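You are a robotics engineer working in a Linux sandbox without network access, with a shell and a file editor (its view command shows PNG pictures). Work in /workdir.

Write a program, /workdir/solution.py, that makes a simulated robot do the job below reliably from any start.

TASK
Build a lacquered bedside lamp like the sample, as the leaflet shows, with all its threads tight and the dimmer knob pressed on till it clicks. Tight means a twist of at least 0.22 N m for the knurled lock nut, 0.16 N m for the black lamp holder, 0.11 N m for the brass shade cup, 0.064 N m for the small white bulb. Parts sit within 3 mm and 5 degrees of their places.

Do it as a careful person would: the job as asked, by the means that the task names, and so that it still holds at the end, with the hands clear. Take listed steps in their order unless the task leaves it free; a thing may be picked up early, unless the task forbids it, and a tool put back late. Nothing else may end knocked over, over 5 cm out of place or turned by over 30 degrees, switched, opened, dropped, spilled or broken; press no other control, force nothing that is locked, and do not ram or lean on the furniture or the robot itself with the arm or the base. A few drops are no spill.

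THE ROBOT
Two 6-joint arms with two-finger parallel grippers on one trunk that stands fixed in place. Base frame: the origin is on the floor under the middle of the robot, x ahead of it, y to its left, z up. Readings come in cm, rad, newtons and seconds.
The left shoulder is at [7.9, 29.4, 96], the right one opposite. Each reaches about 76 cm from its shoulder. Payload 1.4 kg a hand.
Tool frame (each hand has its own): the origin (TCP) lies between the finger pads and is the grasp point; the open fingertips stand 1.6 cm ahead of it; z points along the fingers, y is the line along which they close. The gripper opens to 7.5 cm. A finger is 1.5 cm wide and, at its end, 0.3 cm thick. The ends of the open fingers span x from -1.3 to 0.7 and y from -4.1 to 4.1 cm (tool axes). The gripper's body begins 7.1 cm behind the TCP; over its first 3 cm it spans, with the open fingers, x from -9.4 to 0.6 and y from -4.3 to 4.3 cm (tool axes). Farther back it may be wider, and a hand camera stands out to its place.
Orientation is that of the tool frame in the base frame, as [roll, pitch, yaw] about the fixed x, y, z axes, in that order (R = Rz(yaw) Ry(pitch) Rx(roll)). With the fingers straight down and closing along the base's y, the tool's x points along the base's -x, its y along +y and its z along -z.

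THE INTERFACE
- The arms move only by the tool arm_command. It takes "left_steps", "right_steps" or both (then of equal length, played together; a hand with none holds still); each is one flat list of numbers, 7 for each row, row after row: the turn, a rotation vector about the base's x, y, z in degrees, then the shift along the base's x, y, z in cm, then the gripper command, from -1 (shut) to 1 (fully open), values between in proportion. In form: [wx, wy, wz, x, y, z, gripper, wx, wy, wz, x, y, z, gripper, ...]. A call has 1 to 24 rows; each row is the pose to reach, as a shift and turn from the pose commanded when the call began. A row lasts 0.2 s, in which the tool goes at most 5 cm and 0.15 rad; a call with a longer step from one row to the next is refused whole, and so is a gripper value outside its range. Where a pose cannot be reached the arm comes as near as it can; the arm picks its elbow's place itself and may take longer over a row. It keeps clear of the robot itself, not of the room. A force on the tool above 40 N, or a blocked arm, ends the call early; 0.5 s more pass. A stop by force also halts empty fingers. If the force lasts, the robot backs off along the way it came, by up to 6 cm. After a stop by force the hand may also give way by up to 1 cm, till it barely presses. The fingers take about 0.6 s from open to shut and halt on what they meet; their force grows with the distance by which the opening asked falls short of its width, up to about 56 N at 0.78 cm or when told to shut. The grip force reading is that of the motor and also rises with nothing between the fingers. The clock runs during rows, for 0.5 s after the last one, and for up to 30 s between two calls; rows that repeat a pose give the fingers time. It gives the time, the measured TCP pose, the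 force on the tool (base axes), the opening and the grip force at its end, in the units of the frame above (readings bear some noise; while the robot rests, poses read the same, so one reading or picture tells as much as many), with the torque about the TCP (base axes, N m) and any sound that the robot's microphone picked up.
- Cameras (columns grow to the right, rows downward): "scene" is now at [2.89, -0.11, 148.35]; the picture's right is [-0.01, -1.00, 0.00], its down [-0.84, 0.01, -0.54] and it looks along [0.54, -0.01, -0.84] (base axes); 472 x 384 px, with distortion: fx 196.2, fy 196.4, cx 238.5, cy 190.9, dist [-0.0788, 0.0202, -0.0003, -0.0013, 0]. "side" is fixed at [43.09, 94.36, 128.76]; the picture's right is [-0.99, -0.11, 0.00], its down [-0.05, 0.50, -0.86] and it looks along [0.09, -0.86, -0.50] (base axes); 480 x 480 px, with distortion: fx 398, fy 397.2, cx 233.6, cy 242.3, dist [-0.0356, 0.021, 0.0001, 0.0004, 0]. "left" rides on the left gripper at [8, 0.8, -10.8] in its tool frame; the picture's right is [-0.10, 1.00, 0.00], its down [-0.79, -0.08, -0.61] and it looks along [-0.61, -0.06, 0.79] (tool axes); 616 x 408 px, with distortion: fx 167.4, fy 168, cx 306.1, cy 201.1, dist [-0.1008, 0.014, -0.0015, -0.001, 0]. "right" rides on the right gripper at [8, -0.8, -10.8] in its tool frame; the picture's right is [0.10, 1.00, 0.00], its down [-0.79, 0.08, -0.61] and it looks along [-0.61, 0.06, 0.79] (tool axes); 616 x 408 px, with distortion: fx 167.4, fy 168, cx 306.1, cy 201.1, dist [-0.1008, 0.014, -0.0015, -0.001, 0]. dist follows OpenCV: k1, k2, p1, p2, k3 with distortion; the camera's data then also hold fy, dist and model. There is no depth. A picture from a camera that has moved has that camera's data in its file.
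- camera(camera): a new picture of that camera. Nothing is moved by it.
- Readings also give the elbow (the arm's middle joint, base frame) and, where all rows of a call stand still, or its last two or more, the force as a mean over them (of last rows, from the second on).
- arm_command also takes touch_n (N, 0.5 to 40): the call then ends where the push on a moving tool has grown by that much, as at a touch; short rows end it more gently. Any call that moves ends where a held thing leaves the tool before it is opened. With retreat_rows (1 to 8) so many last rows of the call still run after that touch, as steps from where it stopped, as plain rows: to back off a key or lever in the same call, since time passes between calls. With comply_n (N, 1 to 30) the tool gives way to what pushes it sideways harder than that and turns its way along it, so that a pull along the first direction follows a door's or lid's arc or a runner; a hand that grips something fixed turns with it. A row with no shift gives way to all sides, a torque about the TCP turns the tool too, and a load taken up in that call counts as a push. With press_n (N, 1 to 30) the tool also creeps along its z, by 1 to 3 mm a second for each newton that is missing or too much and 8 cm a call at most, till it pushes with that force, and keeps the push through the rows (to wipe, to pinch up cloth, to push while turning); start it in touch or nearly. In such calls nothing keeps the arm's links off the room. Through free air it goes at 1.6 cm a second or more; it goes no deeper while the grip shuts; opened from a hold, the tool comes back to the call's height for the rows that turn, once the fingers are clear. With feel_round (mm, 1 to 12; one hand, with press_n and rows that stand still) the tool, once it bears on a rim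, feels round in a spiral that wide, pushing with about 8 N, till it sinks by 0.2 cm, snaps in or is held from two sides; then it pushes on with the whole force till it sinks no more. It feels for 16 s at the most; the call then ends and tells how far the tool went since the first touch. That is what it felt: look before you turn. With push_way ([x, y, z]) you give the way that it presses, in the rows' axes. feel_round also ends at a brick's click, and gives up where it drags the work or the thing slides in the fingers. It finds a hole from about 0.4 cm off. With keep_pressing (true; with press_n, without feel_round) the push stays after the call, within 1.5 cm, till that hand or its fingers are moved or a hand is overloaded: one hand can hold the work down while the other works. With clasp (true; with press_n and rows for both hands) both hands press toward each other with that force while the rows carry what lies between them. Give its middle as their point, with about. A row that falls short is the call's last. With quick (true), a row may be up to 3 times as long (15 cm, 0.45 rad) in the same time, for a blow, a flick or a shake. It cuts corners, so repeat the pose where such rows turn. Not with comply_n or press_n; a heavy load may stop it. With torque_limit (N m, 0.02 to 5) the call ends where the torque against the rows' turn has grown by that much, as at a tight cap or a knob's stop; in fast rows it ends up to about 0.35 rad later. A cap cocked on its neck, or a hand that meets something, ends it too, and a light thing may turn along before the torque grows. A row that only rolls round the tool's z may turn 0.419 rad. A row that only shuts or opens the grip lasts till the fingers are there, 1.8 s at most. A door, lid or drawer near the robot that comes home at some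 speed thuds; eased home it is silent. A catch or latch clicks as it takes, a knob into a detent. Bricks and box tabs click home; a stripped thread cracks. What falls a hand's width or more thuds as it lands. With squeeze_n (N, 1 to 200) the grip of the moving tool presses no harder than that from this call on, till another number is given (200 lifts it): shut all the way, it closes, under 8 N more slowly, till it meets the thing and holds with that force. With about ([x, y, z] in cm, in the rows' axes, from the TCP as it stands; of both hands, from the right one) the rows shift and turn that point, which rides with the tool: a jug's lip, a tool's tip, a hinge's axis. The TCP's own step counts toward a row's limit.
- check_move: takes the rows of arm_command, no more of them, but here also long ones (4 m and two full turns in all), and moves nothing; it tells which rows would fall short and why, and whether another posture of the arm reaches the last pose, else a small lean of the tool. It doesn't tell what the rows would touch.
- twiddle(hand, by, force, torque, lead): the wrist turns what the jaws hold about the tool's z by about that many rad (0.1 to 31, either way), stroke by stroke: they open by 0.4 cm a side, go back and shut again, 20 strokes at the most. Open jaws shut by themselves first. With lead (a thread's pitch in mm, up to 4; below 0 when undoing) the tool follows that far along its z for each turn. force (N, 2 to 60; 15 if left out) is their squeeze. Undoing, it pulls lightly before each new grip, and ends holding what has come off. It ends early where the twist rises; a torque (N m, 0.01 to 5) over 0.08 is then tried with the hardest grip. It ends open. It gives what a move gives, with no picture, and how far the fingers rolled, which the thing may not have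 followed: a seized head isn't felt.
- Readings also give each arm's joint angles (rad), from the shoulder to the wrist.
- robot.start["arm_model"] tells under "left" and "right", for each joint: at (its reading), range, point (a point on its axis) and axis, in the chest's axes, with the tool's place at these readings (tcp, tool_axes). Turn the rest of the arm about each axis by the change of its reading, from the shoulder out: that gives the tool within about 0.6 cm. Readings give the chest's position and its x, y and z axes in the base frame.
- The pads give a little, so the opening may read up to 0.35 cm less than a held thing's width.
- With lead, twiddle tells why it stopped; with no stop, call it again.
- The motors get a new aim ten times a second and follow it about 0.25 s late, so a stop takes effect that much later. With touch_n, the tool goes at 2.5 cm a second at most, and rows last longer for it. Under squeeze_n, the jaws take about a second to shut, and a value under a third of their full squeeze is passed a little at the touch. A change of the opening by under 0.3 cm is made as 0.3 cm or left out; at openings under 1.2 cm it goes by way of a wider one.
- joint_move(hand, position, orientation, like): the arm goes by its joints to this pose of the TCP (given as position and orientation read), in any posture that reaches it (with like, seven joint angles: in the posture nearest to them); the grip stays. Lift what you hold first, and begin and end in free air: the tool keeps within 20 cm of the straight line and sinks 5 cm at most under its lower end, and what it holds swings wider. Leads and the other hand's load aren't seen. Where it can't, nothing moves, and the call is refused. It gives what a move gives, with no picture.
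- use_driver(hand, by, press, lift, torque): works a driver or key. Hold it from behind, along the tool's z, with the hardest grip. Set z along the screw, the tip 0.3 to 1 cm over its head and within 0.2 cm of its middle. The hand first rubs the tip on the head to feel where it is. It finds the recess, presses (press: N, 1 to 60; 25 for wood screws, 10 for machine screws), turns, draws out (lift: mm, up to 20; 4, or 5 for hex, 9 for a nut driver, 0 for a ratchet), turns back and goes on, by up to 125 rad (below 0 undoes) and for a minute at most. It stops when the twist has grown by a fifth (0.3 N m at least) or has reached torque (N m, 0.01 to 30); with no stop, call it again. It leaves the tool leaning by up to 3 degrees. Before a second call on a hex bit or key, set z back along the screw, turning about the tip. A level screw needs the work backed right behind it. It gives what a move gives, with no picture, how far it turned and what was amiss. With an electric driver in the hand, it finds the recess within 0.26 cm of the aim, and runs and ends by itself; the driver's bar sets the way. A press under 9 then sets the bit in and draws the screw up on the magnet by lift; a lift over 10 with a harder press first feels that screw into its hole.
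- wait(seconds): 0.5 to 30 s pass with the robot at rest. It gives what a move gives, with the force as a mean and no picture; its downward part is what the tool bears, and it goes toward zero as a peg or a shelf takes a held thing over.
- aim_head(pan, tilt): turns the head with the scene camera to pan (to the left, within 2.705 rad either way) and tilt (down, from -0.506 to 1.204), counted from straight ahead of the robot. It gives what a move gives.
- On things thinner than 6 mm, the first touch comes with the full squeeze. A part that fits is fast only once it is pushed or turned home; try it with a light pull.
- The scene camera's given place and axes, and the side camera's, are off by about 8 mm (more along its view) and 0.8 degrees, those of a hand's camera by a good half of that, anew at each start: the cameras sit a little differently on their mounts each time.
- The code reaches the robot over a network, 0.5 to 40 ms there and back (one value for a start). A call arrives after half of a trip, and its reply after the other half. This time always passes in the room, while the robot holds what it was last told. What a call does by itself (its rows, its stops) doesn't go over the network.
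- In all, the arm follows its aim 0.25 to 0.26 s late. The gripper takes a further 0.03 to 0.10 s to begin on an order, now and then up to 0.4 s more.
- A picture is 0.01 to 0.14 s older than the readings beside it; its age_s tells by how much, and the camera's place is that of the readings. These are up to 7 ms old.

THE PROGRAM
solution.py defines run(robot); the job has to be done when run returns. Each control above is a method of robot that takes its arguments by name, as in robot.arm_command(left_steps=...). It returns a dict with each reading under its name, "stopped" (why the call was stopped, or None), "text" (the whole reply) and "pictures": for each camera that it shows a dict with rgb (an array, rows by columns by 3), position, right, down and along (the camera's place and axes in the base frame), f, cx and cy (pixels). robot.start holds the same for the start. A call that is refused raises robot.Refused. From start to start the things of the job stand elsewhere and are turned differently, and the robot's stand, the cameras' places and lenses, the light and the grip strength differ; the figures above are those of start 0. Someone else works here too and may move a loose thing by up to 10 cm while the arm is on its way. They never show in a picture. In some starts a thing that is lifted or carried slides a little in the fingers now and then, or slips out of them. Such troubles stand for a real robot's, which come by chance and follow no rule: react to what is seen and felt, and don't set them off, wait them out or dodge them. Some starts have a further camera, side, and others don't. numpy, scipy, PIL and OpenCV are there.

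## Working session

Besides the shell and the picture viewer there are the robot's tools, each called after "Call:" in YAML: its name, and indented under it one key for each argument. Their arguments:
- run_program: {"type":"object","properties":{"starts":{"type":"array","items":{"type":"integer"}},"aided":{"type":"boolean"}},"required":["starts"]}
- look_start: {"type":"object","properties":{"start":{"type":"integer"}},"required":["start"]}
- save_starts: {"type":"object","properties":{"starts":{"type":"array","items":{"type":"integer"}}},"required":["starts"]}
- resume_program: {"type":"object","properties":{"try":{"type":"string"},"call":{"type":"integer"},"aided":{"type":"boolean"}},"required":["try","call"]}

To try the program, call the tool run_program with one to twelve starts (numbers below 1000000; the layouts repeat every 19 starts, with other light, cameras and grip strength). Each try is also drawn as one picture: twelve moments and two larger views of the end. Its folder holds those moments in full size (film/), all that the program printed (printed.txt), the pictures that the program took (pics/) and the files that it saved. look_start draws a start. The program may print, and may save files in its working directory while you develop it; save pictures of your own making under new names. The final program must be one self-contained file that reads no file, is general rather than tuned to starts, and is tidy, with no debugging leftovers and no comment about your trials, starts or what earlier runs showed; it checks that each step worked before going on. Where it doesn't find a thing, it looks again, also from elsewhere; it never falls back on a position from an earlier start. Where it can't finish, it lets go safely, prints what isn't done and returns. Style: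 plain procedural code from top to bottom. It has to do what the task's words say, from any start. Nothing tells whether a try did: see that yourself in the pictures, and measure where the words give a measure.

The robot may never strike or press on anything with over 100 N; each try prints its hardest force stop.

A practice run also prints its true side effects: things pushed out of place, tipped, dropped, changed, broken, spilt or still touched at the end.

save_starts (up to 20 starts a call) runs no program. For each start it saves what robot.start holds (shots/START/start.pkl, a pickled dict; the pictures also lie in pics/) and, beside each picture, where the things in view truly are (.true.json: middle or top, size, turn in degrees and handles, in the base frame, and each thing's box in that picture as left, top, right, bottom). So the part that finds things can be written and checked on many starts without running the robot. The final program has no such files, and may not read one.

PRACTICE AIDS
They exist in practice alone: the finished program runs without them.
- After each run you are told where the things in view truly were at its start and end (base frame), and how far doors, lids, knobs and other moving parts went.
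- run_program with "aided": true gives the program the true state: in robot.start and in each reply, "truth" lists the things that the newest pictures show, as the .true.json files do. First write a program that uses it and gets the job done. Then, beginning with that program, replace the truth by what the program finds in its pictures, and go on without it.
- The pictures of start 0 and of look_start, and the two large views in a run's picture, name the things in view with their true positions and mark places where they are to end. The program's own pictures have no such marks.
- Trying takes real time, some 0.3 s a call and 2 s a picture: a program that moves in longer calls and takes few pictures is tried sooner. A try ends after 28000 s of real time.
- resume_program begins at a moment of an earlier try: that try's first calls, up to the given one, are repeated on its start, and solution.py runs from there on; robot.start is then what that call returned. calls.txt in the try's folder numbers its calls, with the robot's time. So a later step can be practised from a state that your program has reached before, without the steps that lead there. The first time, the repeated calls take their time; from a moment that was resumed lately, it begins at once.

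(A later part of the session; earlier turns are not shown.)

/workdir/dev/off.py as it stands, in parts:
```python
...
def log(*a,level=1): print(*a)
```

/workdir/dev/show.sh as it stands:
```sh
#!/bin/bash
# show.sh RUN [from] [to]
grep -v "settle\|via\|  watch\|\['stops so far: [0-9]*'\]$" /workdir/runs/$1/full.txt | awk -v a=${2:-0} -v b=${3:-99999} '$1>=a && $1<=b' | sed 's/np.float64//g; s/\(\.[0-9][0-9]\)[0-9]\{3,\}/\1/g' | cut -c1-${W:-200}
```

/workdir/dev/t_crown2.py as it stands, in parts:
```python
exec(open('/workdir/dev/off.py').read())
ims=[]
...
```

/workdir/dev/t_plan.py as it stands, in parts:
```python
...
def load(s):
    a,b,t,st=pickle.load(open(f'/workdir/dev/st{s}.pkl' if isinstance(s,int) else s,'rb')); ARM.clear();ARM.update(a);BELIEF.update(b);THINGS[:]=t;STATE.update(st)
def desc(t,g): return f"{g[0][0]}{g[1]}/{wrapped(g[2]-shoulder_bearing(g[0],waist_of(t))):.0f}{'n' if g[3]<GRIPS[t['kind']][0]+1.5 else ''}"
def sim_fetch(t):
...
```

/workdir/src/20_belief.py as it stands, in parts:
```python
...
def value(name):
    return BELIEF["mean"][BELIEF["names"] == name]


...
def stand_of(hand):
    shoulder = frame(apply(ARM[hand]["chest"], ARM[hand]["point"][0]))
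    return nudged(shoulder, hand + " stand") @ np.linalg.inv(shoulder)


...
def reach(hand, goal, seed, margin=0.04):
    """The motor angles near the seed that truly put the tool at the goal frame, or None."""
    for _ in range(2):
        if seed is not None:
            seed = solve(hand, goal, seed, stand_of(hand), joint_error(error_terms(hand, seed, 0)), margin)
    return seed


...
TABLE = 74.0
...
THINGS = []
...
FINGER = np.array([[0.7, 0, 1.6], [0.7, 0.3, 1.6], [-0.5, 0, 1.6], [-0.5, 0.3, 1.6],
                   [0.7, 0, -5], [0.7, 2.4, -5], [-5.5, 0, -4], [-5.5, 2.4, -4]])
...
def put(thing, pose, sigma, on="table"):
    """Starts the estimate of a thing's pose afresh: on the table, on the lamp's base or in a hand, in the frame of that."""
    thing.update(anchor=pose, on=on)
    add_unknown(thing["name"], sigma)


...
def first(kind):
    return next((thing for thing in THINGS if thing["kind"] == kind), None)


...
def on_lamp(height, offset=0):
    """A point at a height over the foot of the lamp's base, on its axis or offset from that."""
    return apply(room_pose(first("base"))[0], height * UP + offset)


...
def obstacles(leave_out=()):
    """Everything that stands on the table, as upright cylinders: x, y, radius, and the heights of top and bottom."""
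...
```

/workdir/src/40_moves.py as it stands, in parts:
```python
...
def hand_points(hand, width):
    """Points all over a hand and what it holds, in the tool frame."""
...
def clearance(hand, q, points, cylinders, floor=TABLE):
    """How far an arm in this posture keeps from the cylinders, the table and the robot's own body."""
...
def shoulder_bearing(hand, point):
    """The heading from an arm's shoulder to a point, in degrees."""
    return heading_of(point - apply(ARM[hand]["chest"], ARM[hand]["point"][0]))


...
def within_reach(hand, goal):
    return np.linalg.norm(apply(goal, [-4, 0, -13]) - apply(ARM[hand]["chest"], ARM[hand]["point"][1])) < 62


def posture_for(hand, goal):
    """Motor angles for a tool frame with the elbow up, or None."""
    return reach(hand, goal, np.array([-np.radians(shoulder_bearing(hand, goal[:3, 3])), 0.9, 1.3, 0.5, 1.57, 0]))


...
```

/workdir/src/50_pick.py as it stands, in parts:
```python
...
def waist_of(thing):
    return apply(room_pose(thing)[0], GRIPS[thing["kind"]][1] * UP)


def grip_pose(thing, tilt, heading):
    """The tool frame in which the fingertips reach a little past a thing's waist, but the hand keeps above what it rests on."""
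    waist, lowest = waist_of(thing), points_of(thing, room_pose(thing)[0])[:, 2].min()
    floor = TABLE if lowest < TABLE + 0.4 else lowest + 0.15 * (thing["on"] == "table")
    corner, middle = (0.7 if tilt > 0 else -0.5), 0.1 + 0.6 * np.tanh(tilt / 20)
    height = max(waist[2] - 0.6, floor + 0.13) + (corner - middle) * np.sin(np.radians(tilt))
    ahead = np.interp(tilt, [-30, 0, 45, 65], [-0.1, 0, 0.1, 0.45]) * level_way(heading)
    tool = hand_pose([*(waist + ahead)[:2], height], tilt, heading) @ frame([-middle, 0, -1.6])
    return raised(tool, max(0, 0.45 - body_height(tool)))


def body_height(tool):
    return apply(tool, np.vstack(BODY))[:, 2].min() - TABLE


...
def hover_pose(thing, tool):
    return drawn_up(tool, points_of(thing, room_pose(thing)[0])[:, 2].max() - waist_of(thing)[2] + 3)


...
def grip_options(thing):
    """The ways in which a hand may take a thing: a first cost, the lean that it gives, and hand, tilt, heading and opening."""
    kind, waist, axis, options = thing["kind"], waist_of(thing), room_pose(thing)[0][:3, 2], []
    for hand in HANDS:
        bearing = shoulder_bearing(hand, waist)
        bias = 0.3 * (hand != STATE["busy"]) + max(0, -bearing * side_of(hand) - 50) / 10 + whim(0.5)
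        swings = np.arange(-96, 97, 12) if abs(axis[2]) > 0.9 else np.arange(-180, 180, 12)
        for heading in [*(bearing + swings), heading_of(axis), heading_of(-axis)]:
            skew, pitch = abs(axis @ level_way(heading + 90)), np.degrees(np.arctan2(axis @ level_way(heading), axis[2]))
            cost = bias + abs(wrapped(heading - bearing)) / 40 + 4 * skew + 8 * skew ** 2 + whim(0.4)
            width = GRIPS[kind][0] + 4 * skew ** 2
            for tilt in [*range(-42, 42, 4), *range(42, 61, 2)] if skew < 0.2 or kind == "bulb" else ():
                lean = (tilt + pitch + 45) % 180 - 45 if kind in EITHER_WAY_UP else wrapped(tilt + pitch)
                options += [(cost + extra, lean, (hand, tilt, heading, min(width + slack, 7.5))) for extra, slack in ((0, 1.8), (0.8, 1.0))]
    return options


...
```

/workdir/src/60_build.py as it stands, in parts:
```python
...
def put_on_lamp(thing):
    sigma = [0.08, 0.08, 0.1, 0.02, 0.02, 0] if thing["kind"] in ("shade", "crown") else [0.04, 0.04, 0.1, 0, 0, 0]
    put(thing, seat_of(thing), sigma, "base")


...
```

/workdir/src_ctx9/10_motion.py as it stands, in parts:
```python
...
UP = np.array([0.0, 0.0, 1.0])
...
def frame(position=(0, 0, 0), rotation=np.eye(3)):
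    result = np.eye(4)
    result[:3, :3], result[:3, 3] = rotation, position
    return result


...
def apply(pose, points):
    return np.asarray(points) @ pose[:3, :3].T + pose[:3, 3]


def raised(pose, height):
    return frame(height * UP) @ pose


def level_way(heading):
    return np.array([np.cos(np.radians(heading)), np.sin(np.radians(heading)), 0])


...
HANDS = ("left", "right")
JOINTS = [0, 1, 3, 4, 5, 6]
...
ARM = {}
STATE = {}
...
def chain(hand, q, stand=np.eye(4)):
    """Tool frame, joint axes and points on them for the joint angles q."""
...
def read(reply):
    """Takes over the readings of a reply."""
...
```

```bash
cd /workdir && cat > /tmp/k15.py <<'E'
import sys; sys.path.insert(0,'/workdir/dev')
from t_plan import *
for src in (15,'/workdir/runs/024_start15/ck1023.pkl'):
    load(src); t=first('knob'); print(waist_of(t),on_lamp(0),[apply(ARM[h]['chest'],ARM[h]['point'][1]) for h in HANDS])
    cyl=obstacles([t['name']])
    print(cyl[np.linalg.norm(cyl[:,:2]-waist_of(t)[:2],axis=1)<14])
    for hand in HANDS:
        b=shoulder_bearing(hand,waist_of(t))
        for sw in (-48,-36,-24,-12,0,12,24,36,48):
            out=[]
            for tilt in (46,50,52,54,56,58,60):
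                tool=grip_pose(t,tilt,b+sw)
                deep=apply(tool,FINGER)[:,2].min()-TABLE
                r=np.linalg.norm(apply(tool,[-4,0,-13])-apply(ARM[hand]["chest"],ARM[hand]["point"][1]))
                low=posture_for(hand,tool); hov=None if low is None else reach(hand,hover_pose(t,tool),low)
                out.append(f"{tilt}:d{deep:.2f} r{r:.1f} "+('-' if low is None else f"e{low[2]:.2f} c{clearance(hand,low,hand_points(hand,3.7),cyl,0):.1f}"+('H' if hov is None else '')))
            print(hand[0],sw,*out,sep=' | ')
print(ARM['left']['range'])
E
python3 /tmp/k15.py
```

```text
[70.287  2.885 74.95 ] [55.395  9.805 74.   ] [array([ 7.32, 31.51, 95.99]), array([  7.85, -30.7 ,  95.99])]
[[70.354 10.902  2.56  81.7   74.   ]]
l | -48 | 46:d0.35 r65.0 - | 50:d0.35 r64.5 - | 52:d0.35 r64.3 - | 54:d0.35 r64.1 - | 56:d0.50 r63.9 - | 58:d1.08 r63.6 - | 60:d1.65 r63.4 -
l | -36 | 46:d0.35 r63.9 - | 50:d0.35 r63.3 - | 52:d0.35 r63.1 - | 54:d0.35 r62.8 - | 56:d0.50 r62.5 - | 58:d1.08 r62.2 - | 60:d1.65 r61.9 -
l | -24 | 46:d0.35 r63.2 - | 50:d0.35 r62.5 - | 52:d0.35 r62.1 - | 54:d0.35 r61.8 - | 56:d0.50 r61.5 - | 58:d1.08 r61.1 - | 60:d1.65 r60.8 e0.54 c-1.5
l | -12 | 46:d0.35 r62.7 - | 50:d0.35 r61.9 - | 52:d0.35 r61.6 - | 54:d0.35 r61.2 - | 56:d0.50 r60.9 e0.55 c-3.0 | 58:d1.08 r60.5 e0.67 c-2.5 | 60:d1.65 r60.1 e0.77 c-2.4
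l | 0 | 46:d0.35 r62.6 - | 50:d0.35 r61.8 - | 52:d0.35 r61.4 - | 54:d0.35 r61.1 e0.49 c-3.8 | 56:d0.50 r60.7 e0.64 c-3.2 | 58:d1.08 r60.3 e0.74 c-2.9 | 60:d1.65 r59.9 e0.83 c-3.5
l | 12 | 46:d0.35 r62.8 - | 50:d0.35 r62.0 - | 52:d0.35 r61.7 - | 54:d0.35 r61.4 e0.31 c-2.1 | 56:d0.50 r61.0 e0.56 c-1.8 | 58:d1.08 r60.6 e0.68 c-1.5 | 60:d1.65 r60.2 e0.77 c-1.4
l | 24 | 46:d0.35 r63.3 - | 50:d0.35 r62.7 - | 52:d0.35 r62.3 - | 54:d0.35 r62.0 - | 56:d0.50 r61.7 - | 58:d1.08 r61.4 e0.36 c-1.2 | 60:d1.65 r61.0 e0.56 c-1.2
l | 36 | 46:d0.35 r64.2 - | 50:d0.35 r63.6 - | 52:d0.35 r63.4 - | 54:d0.35 r63.1 - | 56:d0.50 r62.9 - | 58:d1.08 r62.5 - | 60:d1.65 r62.2 -
l | 48 | 46:d0.35 r65.3 - | 50:d0.35 r64.9 - | 52:d0.35 r64.7 - | 54:d0.35 r64.5 - | 56:d0.50 r64.3 - | 58:d1.08 r64.0 - | 60:d1.65 r63.8 -
r | -48 | 46:d0.35 r67.0 - | 50:d0.35 r66.5 - | 52:d0.35 r66.3 - | 54:d0.35 r66.1 - | 56:d0.50 r65.9 - | 58:d1.08 r65.7 - | 60:d1.65 r65.5 -
r | -36 | 46:d0.35 r65.9 - | 50:d0.35 r65.3 - | 52:d0.35 r65.0 - | 54:d0.35 r64.8 - | 56:d0.50 r64.5 - | 58:d1.08 r64.2 - | 60:d1.65 r63.9 -
r | -24 | 46:d0.35 r65.0 - | 50:d0.35 r64.4 - | 52:d0.35 r64.0 - | 54:d0.35 r63.7 - | 56:d0.50 r63.4 - | 58:d1.08 r63.0 - | 60:d1.65 r62.7 -
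r | -12 | 46:d0.35 r64.5 - | 50:d0.35 r63.7 - | 52:d0.35 r63.4 - | 54:d0.35 r63.1 - | 56:d0.50 r62.7 - | 58:d1.08 r62.3 - | 60:d1.65 r61.9 e0.50 c1.4
r | 0 | 46:d0.35 r64.3 - | 50:d0.35 r63.5 - | 52:d0.35 r63.1 - | 54:d0.35 r62.8 - | 56:d0.50 r62.4 - | 58:d1.08 r62.0 e0.44 c2.7 | 60:d1.65 r61.6 e0.60 c2.7
r | 12 | 46:d0.35 r64.4 - | 50:d0.35 r63.7 - | 52:d0.35 r63.3 - | 54:d0.35 r63.0 - | 56:d0.50 r62.6 - | 58:d1.08 r62.2 - | 60:d1.65 r61.8 e0.50 c3.0
r | 24 | 46:d0.35 r64.9 - | 50:d0.35 r64.2 - | 52:d0.35 r63.9 - | 54:d0.35 r63.6 - | 56:d0.50 r63.2 - | 58:d1.08 r62.9 - | 60:d1.65 r62.5 -
r | 36 | 46:d0.35 r65.7 - | 50:d0.35 r65.1 - | 52:d0.35 r64.8 - | 54:d0.35 r64.5 - | 56:d0.50 r64.3 - | 58:d1.08 r63.9 - | 60:d1.65 r63.6 -
r | 48 | 46:d0.35 r66.7 - | 50:d0.35 r66.3 - | 52:d0.35 r66.0 - | 54:d0.35 r65.8 - | 56:d0.50 r65.6 - | 58:d1.08 r65.4 - | 60:d1.65 r65.1 -
[70.293  2.985 74.95 ] [51.944 10.42  74.   ] [array([ 7.32, 31.51, 95.99]), array([  7.85, -30.7 ,  95.99])]
[[70.335 10.958  2.56  81.7   74.   ]]
l | -48 | 46:d0.35 r64.9 - | 50:d0.35 r64.5 - | 52:d0.35 r64.3 - | 54:d0.35 r64.1 - | 56:d0.50 r63.9 - | 58:d1.08 r63.6 - | 60:d1.65 r63.3 -
l | -36 | 46:d0.35 r63.9 - | 50:d0.35 r63.3 - | 52:d0.35 r63.0 - | 54:d0.35 r62.8 - | 56:d0.50 r62.5 - | 58:d1.08 r62.2 - | 60:d1.65 r61.9 -
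l | -24 | 46:d0.35 r63.1 - | 50:d0.35 r62.4 - | 52:d0.35 r62.1 - | 54:d0.35 r61.8 - | 56:d0.50 r61.5 - | 58:d1.08 r61.1 e0.32 c-2.9 | 60:d1.65 r60.7 e0.54 c-2.6
l | -12 | 46:d0.35 r62.7 - | 50:d0.35 r61.9 - | 52:d0.35 r61.6 - | 54:d0.35 r61.2 e0.32 c-5.0 | 56:d0.50 r60.9 e0.55 c-4.7 | 58:d1.08 r60.5 e0.68 c-4.5 | 60:d1.65 r60.1 e0.77 c-4.7
l | 0 | 46:d0.35 r62.5 - | 50:d0.35 r61.8 - | 52:d0.35 r61.4 - | 54:d0.35 r61.0 e0.50 c-5.1 | 56:d0.50 r60.7 e0.64 c-5.6 | 58:d1.08 r60.3 e0.75 c-6.2 | 60:d1.65 r59.9 e0.83 c-6.3
l | 12 | 46:d0.35 r62.8 - | 50:d0.35 r62.0 - | 52:d0.35 r61.7 - | 54:d0.35 r61.3 e0.36 c-5.2 | 56:d0.50 r61.0 e0.57 c-4.8 | 58:d1.08 r60.6 e0.69 c-4.7 | 60:d1.65 r60.2 e0.78 c-4.9
l | 24 | 46:d0.35 r63.3 - | 50:d0.35 r62.6 - | 52:d0.35 r62.3 - | 54:d0.35 r62.0 - | 56:d0.50 r61.7 - | 58:d1.08 r61.3 e0.40 c-3.0 | 60:d1.65 r61.0 e0.57 c-2.7
l | 36 | 46:d0.35 r64.1 - | 50:d0.35 r63.6 - | 52:d0.35 r63.3 - | 54:d0.35 r63.1 - | 56:d0.50 r62.8 - | 58:d1.08 r62.5 - | 60:d1.65 r62.2 -
l | 48 | 46:d0.35 r65.2 - | 50:d0.35 r64.8 - | 52:d0.35 r64.6 - | 54:d0.35 r64.4 - | 56:d0.50 r64.3 - | 58:d1.08 r64.0 - | 60:d1.65 r63.8 -
r | -48 | 46:d0.35 r67.0 - | 50:d0.35 r66.6 - | 52:d0.35 r66.4 - | 54:d0.35 r66.2 - | 56:d0.50 r66.0 - | 58:d1.08 r65.8 - | 60:d1.65 r65.5 -
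r | -36 | 46:d0.35 r65.9 - | 50:d0.35 r65.3 - | 52:d0.35 r65.1 - | 54:d0.35 r64.8 - | 56:d0.50 r64.6 - | 58:d1.08 r64.3 - | 60:d1.65 r64.0 -
r | -24 | 46:d0.35 r65.1 - | 50:d0.35 r64.4 - | 52:d0.35 r64.1 - | 54:d0.35 r63.8 - | 56:d0.50 r63.5 - | 58:d1.08 r63.1 - | 60:d1.65 r62.8 -
r | -12 | 46:d0.35 r64.5 - | 50:d0.35 r63.8 - | 52:d0.35 r63.4 - | 54:d0.35 r63.1 - | 56:d0.50 r62.8 - | 58:d1.08 r62.4 - | 60:d1.65 r62.0 e0.52 c2.1
r | 0 | 46:d0.35 r64.3 - | 50:d0.35 r63.6 - | 52:d0.35 r63.2 - | 54:d0.35 r62.8 - | 56:d0.50 r62.5 - | 58:d1.08 r62.1 e0.47 c2.6 | 60:d1.65 r61.7 e0.62 c2.7
r | 12 | 46:d0.35 r64.5 - | 50:d0.35 r63.7 - | 52:d0.35 r63.4 - | 54:d0.35 r63.0 - | 56:d0.50 r62.7 - | 58:d1.08 r62.3 e0.27 c2.9 | 60:d1.65 r61.9 e0.53 c2.9
r | 24 | 46:d0.35 r64.9 - | 50:d0.35 r64.3 - | 52:d0.35 r63.9 - | 54:d0.35 r63.6 - | 56:d0.50 r63.3 - | 58:d1.08 r62.9 - | 60:d1.65 r62.6 -
r | 36 | 46:d0.35 r65.7 - | 50:d0.35 r65.1 - | 52:d0.35 r64.9 - | 54:d0.35 r64.6 - | 56:d0.50 r64.3 - | 58:d1.08 r64.0 - | 60:d1.65 r63.7 -
r | 48 | 46:d0.35 r66.8 - | 50:d0.35 r66.3 - | 52:d0.35 r66.1 - | 54:d0.35 r65.9 - | 56:d0.50 r65.7 - | 58:d1.08 r65.4 - | 60:d1.65 r65.2 -
[[-2.583  3.019]
 [-1.536  2.059]
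 [ 0.035  3.054]
 [-1.536  1.536]
 [ 0.035  3.107]
 [-2.059  2.059]]
```

Call:
look_start:
  start: 15

```text
t: 0.0
left_position: [26.41, 57.86, 96.47]
left_orientation: [3.131, 0.0, -3.133]
left_force: [-0.4, -0.6, -0.8]
left_wrist_torque: [0.07, -0.01, 0.03]
left_width: 7.5
left_gripper_force: 0.0
left_joint angles: [-0.841, 0.386, 0.0, 1.422, 1.325, 1.578, -0.831]
left_elbow: [13.91, 38.91, 120.48]
right_position: [29.3, -40.82, 96.18]
right_orientation: [-3.14, -0.023, 3.133]
right_force: [-0.8, -0.2, 0.7]
right_wrist_torque: [-0.04, 0.0, -0.01]
right_width: 7.5
right_gripper_force: 0.1
right_joint angles: [-0.368, 0.117, 0.0, 1.777, 1.267, 1.58, -0.36]
right_elbow: [10.8, -31.8, 122.19]
chest position: [-0.02, 0.02, 95.99]
chest axes: [[1.0, 0.0, 0.0], [0.0, 1.0, 0.0], [0.0, 0.0, 1.0]]
head pan, tilt: [0.077, 1.025]
pictures: runs/026_start15/pics/000_scene.png, runs/026_start15/pics/000_right.png, runs/026_start15/pics/000_left.png, runs/026_start15/pics/000_side.png
```

View /workdir/runs/026_start15/pics/000_scene.png

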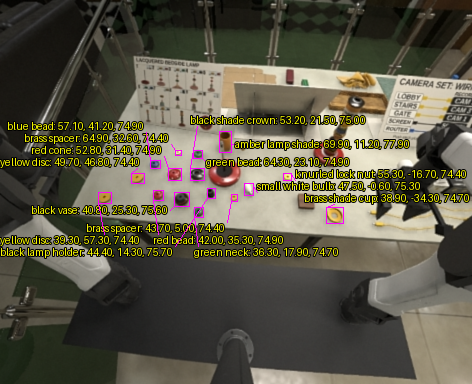

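View /workdir/runs/026_start15/pics/000_side.png

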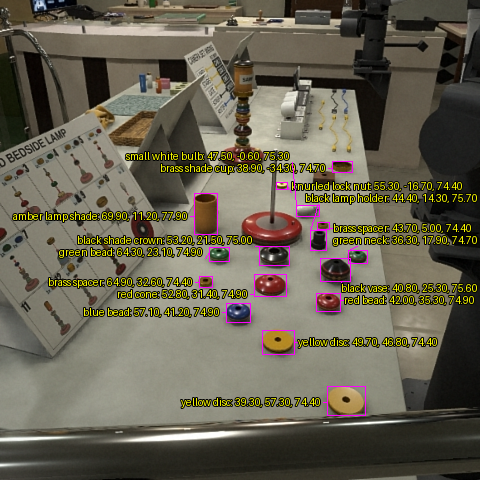

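```bash
cd /workdir && cat > /tmp/k15.py <<'E'
import sys; sys.path.insert(0,'/workdir/dev')
from t_plan import *
load(15); t=first('knob'); hand='left'; b=shoulder_bearing(hand,waist_of(t)); base=first('base')
names=[u['name'] for u in THINGS]
for sw in (-18,-12,-6,0,6,12,18):
  for tilt in (56,57):
    tool=grip_pose(t,tilt,b+sw); low=posture_for(hand,tool)
    if low is None: print(sw,tilt,None); continue
    out=[]
    for u in THINGS:
        if u is t: continue
        STATE['clutter']=[]
        cyl=obstacles([n for n in names if n!=u['name']])
        for c in cyl:
            g=clearance(hand,low,hand_points(hand,3.7),c[None],0)
            if g<1.5: out.append(f"{u['kind']}{c[2]:.1f}:{g:.1f}")
    T,_,J=chain(hand,low+value(hand+' offset'),stand_of(hand))
    print(sw,tilt,low[2].round(2),out,J[3].round(1),J[4].round(1),J[5].round(1))
print(on_lamp(0))
for s in range(19):
    load(s); out=[]
    for t in THINGS[:17]:
        if t['anchor'] is None: continue
        w=waist_of(t); d=[np.linalg.norm((w-apply(ARM[h]['chest'],ARM[h]['point'][1]))[:2]) for h in HANDS]
        if min(d)>60: out.append(f"{t['kind']}{w[:2].round()} {d[0]:.0f}/{d[1]:.0f}")
    print(s,on_lamp(0)[:2].round(),out,[apply(ARM[h]['chest'],ARM[h]['point'][1])[:2].round(1) for h in HANDS])
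E
python3 /tmp/k15.py
```

```text
-18 56 0.37 ['shade2.6:-1.1', 'base6.8:-1.2', 'base0.5:-2.2'] [55.6 12.6 94. ] [63.5  9.9 93. ] [63.6  8.7 87.8]
-18 57 0.49 ['shade2.6:-1.2', 'base6.8:-1.3', 'base0.5:-2.0'] [55.4 12.8 93.9] [63.3 10.1 93.1] [63.5  8.9 88. ]
-12 56 0.55 ['shade2.6:-0.6', 'base6.8:-1.3', 'base0.5:-3.0'] [54.8 11.8 93.8] [62.6  8.9 93. ] [63.   8.  87.8]
-12 57 0.62 ['shade2.6:-0.6', 'base6.8:-1.3', 'base0.5:-2.7'] [54.5 11.9 93.8] [62.4  9.1 93.1] [62.9  8.1 87.9]
-6 56 0.62 ['shade2.6:-0.1', 'base6.8:-1.3', 'base0.5:-3.4'] [54.1 10.8 93.8] [61.9  7.8 93.1] [62.5  7.2 87.8]
-6 57 0.67 ['shade2.6:-0.1', 'base6.8:-1.3', 'base0.5:-3.1'] [53.9 11.  93.7] [61.7  7.9 93.2] [62.4  7.3 87.9]
0 56 0.64 ['shade2.6:0.3', 'base6.8:-1.3', 'base0.5:-3.2'] [53.6  9.8 93.7] [61.4  6.6 93.1] [62.1  6.3 87.8]
0 57 0.69 ['shade2.6:0.3', 'base6.8:-1.3', 'base0.5:-3.0'] [53.4  9.9 93.7] [61.1  6.8 93.2] [61.9  6.4 87.9]
6 56 0.62 ['shade2.6:0.8', 'base6.8:-1.3', 'base0.5:-2.6'] [53.3  8.8 93.8] [60.9  5.4 93.1] [61.8  5.4 87.8]
6 57 0.68 ['shade2.6:0.8', 'base6.8:-1.3', 'base0.5:-2.4'] [53.   8.9 93.7] [60.6  5.5 93.2] [61.6  5.5 87.9]
12 56 0.56 ['shade2.6:1.2', 'base6.8:-1.3', 'base0.5:-1.8'] [53.1  7.6 93.8] [60.6  4.1 93. ] [61.6  4.5 87.8]
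12 57 0.63 ['shade2.6:1.3', 'base6.8:-1.3', 'base0.5:-1.6'] [52.8  7.7 93.8] [60.4  4.2 93.1] [61.4  4.5 87.9]
18 56 0.4 ['shade2.6:1.4', 'base6.8:-1.2', 'base0.5:-0.9'] [53.   6.5 94. ] [60.5  2.8 93. ] [61.4  3.6 87.8]
18 57 0.51 ['shade2.6:1.4', 'base6.8:-1.3', 'base0.5:-0.8'] [52.7  6.5 93.9] [60.2  2.9 93.1] [61.2  3.6 88. ]
[55.395  9.805 74.   ]
0 [55.  4.] ['green bead[69. 35.] 61/90', 'blue bead[67. 44.] 61/95', 'neck[68. 10.] 64/73', 'cup[67. -4.] 68/65'] [array([ 7.9, 29.4]), array([  7.8, -30.9])]
1 [55. -0.] ['vase[70. -0.] 69/70'] [array([ 7.7, 29. ]), array([  7.7, -31. ])]
2 [50. -0.] [] [array([ 7.8, 30.9]), array([  7.9, -29.4])]
3 [49. -0.] [] [array([ 7.8, 29.1]), array([  7.7, -29. ])]
4 [54.  0.] ['neck[69.  3.] 66/70', 'holder[ 68. -16.] 75/62'] [array([ 7.7, 28.9]), array([  7.7, -31.1])]
5 [53. -5.] ['nut[70. -9.] 73/65', 'holder[66. -1.] 65/64'] [array([ 7.7, 28.9]), array([  7.7, -29. ])]
6 [44.  5.] [] [array([ 8. , 29.6]), array([  7.4, -28.6])]
7 [49.  5.] ['spacer[65.  6.] 61/68', 'holder[61. -1.] 61/61'] [array([ 7.8, 29.1]), array([  7.8, -31. ])]
8 [44.  5.] [] [array([ 7.9, 29.4]), array([  7.8, -30.8])]
9 [49.  5.] ['vase[64.  7.] 60/67', 'bulb[65. -8.] 68/61'] [array([ 7.8, 29.1]), array([  7.7, -29. ])]
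10 [49.  0.] ['neck[63. -4.] 65/61'] [array([ 7.6, 31.1]), array([  7.7, -29. ])]
11 [49.  5.] ['neck[61.  0.] 61/61'] [array([ 8. , 29.8]), array([  7.9, -30.7])]
12 [49. -1.] ['spacer[63.  0.] 62/62'] [array([ 7.8, 29.1]), array([  7.7, -29. ])]
13 [55.  1.] ['holder[ 68. -21.] 80/60'] [array([ 7.7, 31. ]), array([  7.8, -29. ])]
14 [43.  5.] [] [array([ 8. , 29.9]), array([  7.4, -28.6])]
15 [55. 10.] ['shade[70. 11.] 66/75', 'knob[70.  3.] 69/71'] [array([ 7.3, 31.5]), array([  7.8, -30.7])]
16 [49.  0.] [] [array([ 7.8, 29.1]), array([  7.7, -28.9])]
17 [50. -9.] [] [array([ 7.8, 30.9]), array([  7.7, -29. ])]
18 [49.  5.] ['knob[65. -5.] 67/62'] [array([ 7.8, 29.2]), array([  7.4, -28.6])]
```

```bash
cd /workdir && cat > /tmp/e.py <<'E'
exec(open('/workdir/dev/off.py').read())
for s in (0,15,5,13):
    a,b,t,st=pickle.load(open(f'/workdir/dev/st{s}.pkl','rb')) if s>12 else pickle.load(open(sorted(glob.glob(f'runs/024_start{s}/ck*'))[0],'rb')); ARM.update(a)
    L=pickle.load(open(f'/workdir/runs/024_start{s}/log.pkl','rb'))
    for hand in HANDS:
        R=[]
        for c,name,kw,rep,cmd in L:
            if hand+'_joint angles' not in rep: continue
            q=np.array(rep[hand+'_joint angles'])[JOINTS]
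            if q[2]<0.85:
                T=chain(hand,q)[0]; w=chain(hand,q)[2]; d=w[3]-w[1]; d/=np.linalg.norm(d)
                R.append((q[2],(np.array(rep[hand+'_position'])-T[:3,3])@d))
        R=np.array(R)
        if len(R): print(s,hand,len(R),'min elbow',R[:,0].min(),'radial mismatch',R[:,1].mean().round(3),R[:,1].std().round(3))
    hand='right'
    print([(e,round(np.linalg.norm(np.subtract(*chain(hand,np.array([0,1,e,0,1.5,0]))[2][[3,1]])),2)) for e in (0.05,0.1,0.15,0.2,0.25,0.3,0.35,0.4,0.5,0.6,0.8)])
E
python3 /tmp/e.py
```

```text
0 left 11 min elbow 0.672 radial mismatch 0.008 0.031
0 right 1 min elbow 0.82 radial mismatch -0.026 0.0
[(0.05, np.float64(51.38)), (0.1, np.float64(51.49)), (0.15, np.float64(51.57)), (0.2, np.float64(51.61)), (0.25, np.float64(51.62)), (0.3, np.float64(51.59)), (0.35, np.float64(51.54)), (0.4, np.float64(51.45)), (0.5, np.float64(51.18)), (0.6, np.float64(50.78)), (0.8, np.float64(49.61))]
15 left 19 min elbow 0.679 radial mismatch 0.026 0.028
15 right 50 min elbow 0.579 radial mismatch 0.001 0.024
[(0.05, np.float64(51.39)), (0.1, np.float64(51.5)), (0.15, np.float64(51.57)), (0.2, np.float64(51.61)), (0.25, np.float64(51.62)), (0.3, np.float64(51.6)), (0.35, np.float64(51.55)), (0.4, np.float64(51.46)), (0.5, np.float64(51.19)), (0.6, np.float64(50.79)), (0.8, np.float64(49.61))]
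5 right 22 min elbow 0.257 radial mismatch -0.008 0.023
[(0.05, np.float64(51.39)), (0.1, np.float64(51.49)), (0.15, np.float64(51.57)), (0.2, np.float64(51.61)), (0.25, np.float64(51.62)), (0.3, np.float64(51.6)), (0.35, np.float64(51.54)), (0.4, np.float64(51.45)), (0.5, np.float64(51.18)), (0.6, np.float64(50.79)), (0.8, np.float64(49.61))]
13 right 116 min elbow 0.283 radial mismatch 0.001 0.027
[(0.05, np.float64(51.4)), (0.1, np.float64(51.5)), (0.15, np.float64(51.58)), (0.2, np.float64(51.62)), (0.25, np.float64(51.63)), (0.3, np.float64(51.61)), (0.35, np.float64(51.55)), (0.4, np.float64(51.46)), (0.5, np.float64(51.19)), (0.6, np.float64(50.8)), (0.8, np.float64(49.62))]
```

```bash
cd /workdir && python3 - <<'E'
def sub(f,a,b):
    s=open(f).read(); assert s.count(a)==1,(f,a,s.count(a))
    open(f,'w').write(s.replace(a,b))
P='src/50_pick.py'
sub(P,'[*range(-42, 42, 4), *range(42, 61, 2)]','[*range(-42, 42, 4), *range(42, 56, 2), *range(56, 61)]')
sub(P,'return raised(tool, max(0, 0.45 - body_height(tool)))','return raised(tool, max(0, (0.2 if STATE["retries"] else 0.45) - body_height(tool)))')
sub('src/40_moves.py','ARM[hand]["point"][1])) < 62','ARM[hand]["point"][1])) < 63')
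E
cat > /tmp/k15.py <<'E'
import sys; sys.path.insert(0,'/workdir/dev')
from t_plan import *
for src in (15,'/workdir/runs/024_start15/ck1023.pkl'):
  for r in (0,1,2):
    load(src); STATE['retries']=r; t=first('knob')
    for u in THINGS[:16]: u['turned']=9999; put_on_lamp(u)
    THINGS.append(dict(name='pin',kind='pin',level=0)); put(first('pin'),frame(4.7*level_way(165)+2.5*UP),[0]*6,'base')
    t0=time.time(); print(r,sim_fetch(t)[0],time.time()-t0)
E
python3 /tmp/k15.py
```

```text
0 NONE[70.  3.] 1.5854015350341797
1 [SHIFT knob r58/0 [70.  3.]->[39.  -9.  74.1] z1.00]l50/0 1.7948546409606934
2 [SHIFT knob r58/0 [70.  3.]->[39.  -9.  74.1] z1.00]l50/0 1.7890267372131348
0 [SHIFT knob r57/0 [70.  3.]->[39.  -9.  74.1] z1.00]l50/0 1.5675513744354248
1 [SHIFT knob r58/0 [70.  3.]->[36.  -6.  74.1] z1.00]l50/-12 1.972754955291748
2 [SHIFT knob r58/0 [70.  3.]->[36.  -6.  74.1] z1.00]l50/-12 1.9522008895874023
```

```bash
cd /workdir && cat > dev/t_ins.py <<'E'
import re,sys,glob,collections
tab=collections.defaultdict(list)
for d in sorted(glob.glob(f'/workdir/runs/{sys.argv[1]}_start*')):
    cur=None;n=0;prev=None
    for l in open(d+'/full.txt'):
        w=l.split()
        if len(w)<3: continue
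        if w[1]=='pick': cur=w[2]
        if w[1]=='sunk' and prev=='over': n+=1
        if w[1] in('sunk','over'): prev=w[1]
        if w[1:3]==['==','checkpoint']: tab[d.split('start')[1]].append(f"{w[3][:4]}{n}"); n=0
for k,v in tab.items(): print(k,*v)
E
python3 dev/t_ins.py 024; W=260 dev/show.sh 024_start13 850 985 | grep -v "follow\|absent" | head -70
```

```text
0 cone1 disc1 gree1 spac1 vase1 spac1 red1 disc1 blue1 neck1 nut1 hold1
13 cone1 disc1 gree1 spac1 vase1 spac1 red1 disc1 blue1 neck1 nut1 hold1 cup1 bulb8 shad1 crow8 knob1
14 cone1 disc1 gree1 spac1 vase1 spac1 red1 disc1 blue1 neck1 nut1 hold1 cup1 bulb8 shad1 crow11
15 cone1 disc1 gree1 spac1 vase1 spac1 red1 disc1 blue1 neck1 nut1 hold1 cup3 bulb3 shad1 crow1
16 cone1 disc1 gree1 spac1 vase1 spac1 red1 disc1 blue1 neck1 nut1 hold1 cup1 bulb5 shad1 crow11
17 cone1 disc1 gree1 spac1 vase1 spac1 red1 disc1 blue1 neck1 nut1 hold1 cup1 bulb1 shad1 crow11 knob1
18 cone1 disc1 gree1 spac1 vase1 spac1 red1 disc1 blue1 neck1 nut1 hold1 cup1 bulb1 shad1
5 cone1 disc1 gree1 spac1 vase2 spac1 red1 disc1 blue1 neck1 nut3 hold1 cup1 bulb5 shad1 crow1
857   gripped 2.55 23.8 [3.01 0.   1.87] [-0.97  0.   -0.25]
859   lifted (0.47, 40) 2.55 [-0.08  0.05  0.08  0.    0.02 -0.  ]
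867   over (0.51, 38) (0.8, 32) (0.35, 41) None [-0.04  0.05 -0.04  0.    0.04 -0.01] [54.29  3.66] 0.23 [0.02 0.01]
872   sunk [0.   0.02 0.22] 35.28 [([54.3, 3.0, 98.8], -101.0, 2)]
874   sunk [-0.03  0.03  0.24] 34.16 [([54.4, 3.0, 98.8], -101.0, 2)]
876   sunk [-0.11  0.08  0.21] 33.51 [([54.4, 3.0, 98.8], -101.0, 2)]
880   over (0.6, 24) (0.79, 32) (0.22, 24) None [-0.03  0.04 -0.07  0.    0.04 -0.01] [54.29  3.66] 0.1 [0.02 0.02]
886   sunk [0.02 0.   0.14] 32.91 [([54.3, 3.1, 98.9], -100.0, 2)]
888   sunk [ 0.01 -0.05  0.16] 31.67 [([54.3, 3.1, 98.9], -100.0, 2)]
890   sunk [-0.02 -0.04  0.17] 30.88 [([54.4, 3.0, 98.9], -100.0, 2)]
894   over (0.45, 37) (0.77, 32) (0.34, 39) None [-0.04  0.03 -0.1   0.    0.05 -0.01] [54.27  3.68] 0.15 [0.02 0.02]
901   sunk [-0.04  0.11  0.19] 31.04 [([54.4, 3.0, 98.8], -101.0, 1)]
903   sunk [-0.07  0.12  0.19] 30.45 [([54.4, 3.0, 98.8], -101.0, 1)]
905   sunk [-0.09  0.1   0.18] 29.97 [([54.4, 3.0, 98.8], -101.0, 1)]
909   over (0.43, 38) (0.72, 32) (0.37, 39) None [-0.06  0.03 -0.12  0.    0.05 -0.01] [54.29  3.66] 0.17 [0.02 0.02]
915   sunk [-0.15 -0.27  0.04] 30.49 [([54.5, 3.3, 99.0], -100.0, 2)]
917   sunk [-0.29 -0.3   0.04] 26.29 [([54.6, 3.4, 99.0], -100.0, 2)]
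919   sunk [-0.32 -0.27  0.03] 26.16 [([54.6, 3.3, 99.0], -100.0, 2)]
923   over (0.53, 33) (0.69, 32) (0.35, 40) None [-0.06  0.05 -0.08  0.    0.05 -0.01] [54.3   3.66] 0.61 [0.01 0.01]
931   over (0.46, 37) (0.77, 32) (0.36, 40) None [-0.03  0.04 -0.09  0.    0.05 -0.01] [54.28  3.68] 0.17 [-0.  0.]
934   sunk [ 0.16 -0.03  0.13] 31.38 [([54.1, 3.0, 98.9], -100.0, 2)]
936   sunk [ 0.04 -0.05  0.2 ] 27.1 [([54.3, 3.0, 98.8], -100.0, 2)]
938   sunk [ 0.03 -0.01  0.2 ] 27.37 [([54.3, 3.0, 98.8], -100.0, 2)]
942   over (0.5, 37) (0.8, 32) (0.4, 40) None [-0.02  0.05 -0.07  0.    0.05 -0.01] [54.27  3.71] 0.23 [-0.  0.]
948   sunk [-0.23  0.15  0.09] 32.97 [([54.5, 2.8, 98.9], -101.0, 2)]
950   sunk [-0.22  0.1   0.09] 32.28 [([54.5, 2.9, 98.9], -101.0, 2)]
952   sunk [-0.24  0.06  0.13] 30.45 [([54.5, 2.9, 98.9], -101.0, 2)]
956   over (0.68, 29) (0.74, 32) (0.37, 36) None [-0.03  0.02 -0.04  0.    0.05 -0.01] [54.33  3.7 ] 0.38 [-0.    0.01]
961   sunk [ 0.05 -0.27  0.04] 31.93 [([54.2, 3.3, 99.0], -100.0, 2)]
963   sunk [-0.06 -0.31  0.06] 28.25 [([54.3, 3.3, 99.0], -100.0, 2)]
965   sunk [-0.15 -0.31  0.05] 25.9 [([54.4, 3.3, 99.0], -100.0, 2)]
969   over (0.68, 37) (0.76, 32) (0.32, 40) None [-0.02  0.02 -0.07  0.    0.05 -0.01] [54.32  3.72] 0.56 [-0.01 -0.  ]
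975   over (0.36, 35) (0.74, 32) (0.39, 39) None [-0.04  0.04 -0.03  0.    0.05 -0.01] [54.29  3.76] 0.1 [0.01 0.02]
978   sunk [0.08 0.2  0.19] 29.68 [([54.2, 2.8, 98.8], -101.0, 1)]
980   sunk [0.03 0.21 0.23] 27.83 [([54.2, 2.8, 98.8], -101.0, 1)]
982   rest [-0.04  0.09 -0.03] [0.02 0.02] 22.74 [([54.3, 2.9, 98.4], -101.0, 0)]
```

```bash
cd /workdir && for s in 17 13; do a=$(grep "pick crown" runs/024_start$s/full.txt | head -1 | cut -d' ' -f1); W=230 dev/show.sh 024_start$s $a $((a+135)) | grep -v "follow\|absent" | head -48; echo; done
```

```text
1055   placed shade 14 [None, ((0.70), 23)] [(1.0), (1.0)] [-0.02  0.   -0.08  0.   -0.    0.  ] [48.99 -7.61] [{'centre': [49.4, -8.4, 98.3], 'yaw': 48.0, 'tilt': 0, 'foot_top_z': [94.4, 102.2]}, {'centre': [51.1, -23.4, 75.0], '
1055 == checkpoint shade 14 call 1055 t 1721.9 real 4129
1055   pick crown 15 right 48 -0.0 7.3 0.0 [ 50.93 -22.49  74.  ] [0. 0. 1.]
1057   hover (0.57, 36) 0.42 0.0 [ 0.05 -0.02] 0.79
1059   low (0.58, 36) [ 0.05 -0.03]
1063   gripped 5.43 36.7 [1.23 0.   1.8 ] [-0.75  0.   -0.67]
1065   lifted (0.49, 28) 5.43 [ 0.03 -0.01  0.03 -0.    0.    0.  ]
1074   over None (0.86, 31) (0.3, 16) None [ 0.01 -0.03  0.02 -0.    0.    0.  ] [49.03 -7.56] 0.19 [0. 0.]
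1077   sunk [-0.28 -0.11  0.59] 19.48 [([49.6, -8.2, 102.6], 99.0, 2)]
1079   rest [-0.26 -0.07  0.01] [0.02 0.02] 23.35 [([49.6, -8.2, 102.6], 99.0, 2)]
1084   MOVED crown 15 0.28 0.46 [-0.56 -0.28  0.29] [0.13 0.1  0.99]
1084   placed crown 15 [None, ((0.68), 21)] [0.0, (0.8125)] [ 0.01  0.    0.   -0.   -0.01  0.  ] [49.06 -7.53] [{'centre': [49.3, -8.4, 102.5], 'yaw': 99.0, 'tilt': 0, 'foot_top_z': [101.5, 103.6]}]
1084 TROUBLE crown 15 1764.3 the crown sits crooked
1113   pick crown 15 right 38 0.04 7.3 0.46 [ 48.47  -7.87 101.7 ] [0.13 0.1  0.99]
1115   hover (0.52, 21) 0.33 0.42 [0.25 0.13] 0.92
1117   low (0.69, 20) [0.24 0.12]
1123   gripped 5.39 36.5 [1.11 0.   1.81] [-0.72  0.   -0.69]
1125   lifted (0.4, 16) 5.39 [ 0.16 -0.01 -0.01  0.01 -0.01 -0.01]
1131   over None (0.88, 31) (0.42, 23) None [ 0.18 -0.01 -0.04  0.01 -0.01 -0.01] [49.03 -7.57] 0.19 [0. 0.]
1138   sunk [-0.38 -0.28 -0.05] 30.66 [([50.1, -7.9, 103.2], 99.0, 7)]
1140   sunk [-0.57 -0.31 -0.04] 27.96 [([50.3, -7.9, 103.2], 99.0, 7)]
1142   sunk [-0.55 -0.36 -0.06] 28.03 [([50.3, -7.8, 103.2], 99.0, 7)]
1146   MOVED crown 15 0.21 0.32 [-0.84 -0.43  0.23] [0.22 0.12 0.97]
1146   over None (0.86, 31) (0.55, 16) None [ 0.02 -0.    0.01 -0.    0.01  0.  ] [49.04 -7.56] 0.36 [0.22 0.13]
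1150   over None (0.86, 31) (0.5, 28) None [ 0.03 -0.01  0.02 -0.    0.    0.  ] [49.07 -7.56] 0.13 [0. 0.]
1155   sunk [-0.39 -0.3   0.04] 23.63 [([50.9, -7.5, 103.2], 100.0, 22)]
1157   sunk [-0.48 -0.31  0.02] 20.86 [([51.0, -7.5, 103.2], 100.0, 22)]
1159   sunk [-0.59 -0.36  0.03] 18.21 [([51.1, -7.5, 103.2], 100.0, 22)]
1163   over None (0.86, 31) (0.45, 27) None [ 0.02 -0.01  0.04  0.    0.   -0.  ] [49.06 -7.53] 0.71 [-0.01  0.  ]
1168   over None (0.86, 31) (0.57, 21) None [ 0.01 -0.01  0.04  0.   -0.   -0.  ] [49.07 -7.52] 0.06 [0.   0.01]
1172   sunk [-0.31 -0.06  0.07] 25.49 [([50.8, -7.7, 103.2], 100.0, 21)]
1174   sunk [-0.46 -0.13  0.08] 22.42 [([50.9, -7.6, 103.2], 100.0, 21)]
1176   sunk [-0.52 -0.18  0.04] 20.76 [([51.0, -7.5, 103.2], 100.0, 22)]
1180   over None (0.85, 31) (0.45, 28) None [ 0.01 -0.02  0.06  0.   -0.   -0.  ] [49.09 -7.52] 0.37 [-0.01  0.  ]
1186   sunk [-0.41 -0.27  0.04] 22.12 [([50.9, -7.5, 103.2], 100.0, 21)]
1188   sunk [-0.59 -0.28  0.04] 19.18 [([51.1, -7.5, 103.2], 100.0, 22)]
1190   sunk [-0.67 -0.29  0.02] 17.66 [([51.2, -7.5, 103.2], 100.0, 22)]

1106   placed shade 14 [((0.72), 12), ((0.65), 24)] [(1.0), (1.0)] [-0.01  0.04  0.   -0.01  0.    0.  ] [53.8  4.6] [{'centre': [53.8, 3.9, 98.3], 'yaw': -109.0, 'tilt': 0, 'foot_top_z': [94.4, 102.2]}, {'centre': [35.8, -10.2, 7
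1106 == checkpoint shade 14 call 1106 t 1775.6 real 4200
1106   pick crown 15 right 52 0.0 7.3 0.4 [35.99 -9.74 74.  ] [-0.  0.  1.]
1108   hover (0.49, 36) 0.34 0.0 [0.04 0.04] 0.81
1110   low (0.68, 23) [0.04 0.04]
1114   gripped 5.7 36.1 [1.1  0.   1.73] [-0.79  0.   -0.62]
1116   lifted (0.61, 8) 5.7 [ 0.01  0.    0.01 -0.   -0.    0.  ]
1122   over None (0.8, 32) (0.27, 18) None [ 0.01  0.    0.01 -0.   -0.    0.  ] [53.83  4.61] 0.22 [0. 0.]
1129   sunk [-0.28 -0.16  0.58] 19.67 [([54.2, 4.2, 102.6], -130.0, 2)]
1131   rest [-0.31 -0.28 -0.1 ] [0.03 0.01] 25.31 [([54.2, 4.2, 102.6], -130.0, 3)]
1136   MOVED crown 15 0.3 0.41 [-0.34 -0.19  0.24] [0.19 0.13 0.97]
1136   placed crown 15 [None, ((0.58), 20)] [0.0, (0.72)] [-0.01 -0.   -0.02  0.01 -0.01 -0.  ] [53.85  4.61] [{'centre': [53.7, 3.9, 102.5], 'yaw': -130.0, 'tilt': 0, 'foot_top_z': [101.5, 103.6]}]
1136 TROUBLE crown 15 1816.4 the crown sits crooked
1169   pick crown 15 right 52 0.06 7.3 1.54 [ 53.48   4.52 101.59] [0.15 0.11 0.98]
1172   hover (0.73, 21) 0.41 0.42 [0.14 0.07] 0.83
1174   low (0.3, 21) [0.13 0.07]
1177   gripped 5.66 36.0 [1.46 0.   1.52] [-0.88  0.   -0.48]
1179   lifted (0.33, 28) 5.66 [ 0.03  0.02  0.04 -0.01 -0.04  0.02]
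1186   over None (0.82, 32) (0.29, 27) None [ 0.03  0.02  0.04 -0.01 -0.04  0.02] [53.8  4.6] 0.19 [0. 0.]
1189   sunk [-0.11 -0.05  0.29] 30.88 [([53.9, 4.0, 102.9], -130.0, 8)]
1191   sunk [-0.15 -0.09  0.28] 29.93 [([53.9, 4.1, 103.0], -130.0, 8)]
1193   sunk [-0.22 -0.07  0.27] 27.98 [([54.0, 4.1, 103.0], -130.0, 8)]
1197   MOVED crown 15 0.18 0.34 [-0.11 -0.08  0.05] [-0.15 -0.11  0.98]
1197   over None (0.83, 32) (0.49, 17) None [-0.05  0.   -0.01 -0.    0.03  0.  ] [53.83  4.62] 0.17 [-0.12 -0.09]
1201   over None (0.83, 32) (0.33, 17) None [-0.15  0.   -0.04 -0.    0.03  0.  ] [53.84  4.64] 0.24 [0. 0.]
1209   sunk [-0.17 -0.28 -0.27] 27.04 [([54.1, 4.5, 103.3], -130.0, 1)]
1211   sunk [-0.26 -0.38 -0.25] 20.52 [([54.2, 4.6, 103.3], -130.0, 1)]
1213   sunk [-0.39 -0.51 -0.32] 12.62 [([54.3, 4.7, 103.3], -130.0, 1)]
1218   over None (0.83, 32) (0.27, 16) None [-0.15  0.   -0.04 -0.    0.03  0.  ] [53.83  4.69] 0.29 [0.01 0.  ]
1222   sunk [-0.04  0.05  0.32] 19.67 [([54.0, 4.1, 102.6], -131.0, 2)]
1224   sunk [-0.02  0.03  0.35] 20.81 [([54.0, 4.1, 102.6], -130.0, 2)]
1226   sunk [-0.15 -0.08  0.34] 9.13 [([54.1, 4.2, 102.6], -130.0, 2)]
1230   over None (0.84, 32) (0.27, 17) None [-0.15  0.   -0.04 -0.    0.03  0.  ] [53.84  4.68] 0.07 [0.02 0.01]
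```

```bash
cd /workdir && for s in 14 15 16 5 17 18; do echo == $s; a=$(grep "pick bulb" runs/024_start$s/full.txt | tail -1 | cut -d' ' -f1); W=230 dev/show.sh 024_start$s $a $((a+135)) | grep "sunk\|rest" | awk '{$1="";print}' | cut -c1-100 | awk 'NR%3==1||/rest/' | head -12; done
```

```text
== 14
 sunk [-0.03 0.02 0.24] 30.87 [([46.3, 13.0, 98.8], -87.0, 2)]
 sunk [ 0.04 -0.08 0.13] 30.81 [([46.2, 13.1, 98.9], -86.0, 2)]
 sunk [0.02 0.05 0.25] 27.68 [([46.3, 13.0, 98.8], -87.0, 2)]
 sunk [-0.08 -0.13 0.1 ] 31.36 [([46.4, 13.1, 98.9], -87.0, 2)]
 sunk [ 0.11 -0.02 0.14] 29.54 [([46.2, 13.0, 98.9], -86.0, 2)]
 sunk [-0.19 0.08 0.18] 29.99 [([46.5, 12.9, 98.8], -87.0, 2)]
 sunk [ 0.01 -0.21 0.05] 29.64 [([46.3, 13.2, 99.0], -86.0, 2)]
 sunk [0.07 0.21 0.16] 28.03 [([46.2, 12.8, 98.8], -87.0, 1)]
 rest [-0.05 0.12 -0.02] [0.02 0.02] 24.66 [([46.3, 12.9, 98.4], -86.0, 0)]
== 15
 sunk [-0.04 -0.03 0.31] 29.67 [([52.1, 10.2, 98.8], -152.0, 2)]
 sunk [ 0.03 -0.07 0.28] 31.69 [([52.0, 10.3, 98.9], -152.0, 1)]
 sunk [-0.01 0.1 0.64] 25.88 [([52.1, 10.1, 98.4], -152.0, 0)]
 rest [-0.01 0.09 0.06] [0.04 0.03] 27.23 [([52.1, 10.1, 98.4], -152.0, 0)]
== 16
 sunk [0.01 0. 0.3 ] 27.64 [([48.8, 1.2, 98.8], -151.0, 1)]
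 sunk [ 0.05 -0.15 0.17] 29.24 [([48.7, 1.3, 98.9], -151.0, 2)]
 sunk [-0.08 0.12 0.18] 27.85 [([48.9, 1.1, 98.8], -152.0, 1)]
 sunk [-0.15 -0.13 0.14] 29.9 [([49.0, 1.3, 98.9], -152.0, 0)]
 sunk [ 0.07 -0.03 0.52] 19.02 [([48.8, 1.2, 98.4], -152.0, 0)]
 rest [ 0.06 -0.04 -0.06] [0.03 0.02] 25.37 [([48.8, 1.2, 98.4], -152.0, 0)]
== 5
 sunk [-0.18 0.08 0.13] 26.83 [([54.8, -5.1, 98.9], -106.0, 6)]
 sunk [-0.03 0.03 0.16] 25.62 [([54.7, -5.1, 98.9], -106.0, 5)]
 sunk [-0.01 0.08 0.27] 23.63 [([54.7, -5.3, 98.8], -107.0, 5)]
 sunk [-0.11 -0.07 0.08] 27.41 [([54.7, -5.0, 98.9], -106.0, 3)]
 sunk [0.13 0.09 0.15] 25.25 [([54.6, -5.1, 98.8], -106.0, 2)]
 rest [ 0.12 0.05 -0.03] [0.05 0.02] 20.91 [([54.7, -5.2, 98.4], -106.0, 0)]
== 17
 sunk [-0. -0. 0.67] 18.19 [([49.6, -8.9, 98.5], -167.0, 1)]
 rest [ 0. -0. 0.09] [0.05 0.02] 21.71 [([49.6, -8.9, 98.5], -167.0, 1)]
== 18
 sunk [-0.02 -0.06 0.33] 30.4 [([50.6, 10.0, 98.8], -163.0, 2)]
 rest [-0.05 0.01 0.11] [0.03 0.02] 27.92 [([50.7, 10.0, 98.4], -164.0, 0)]
```

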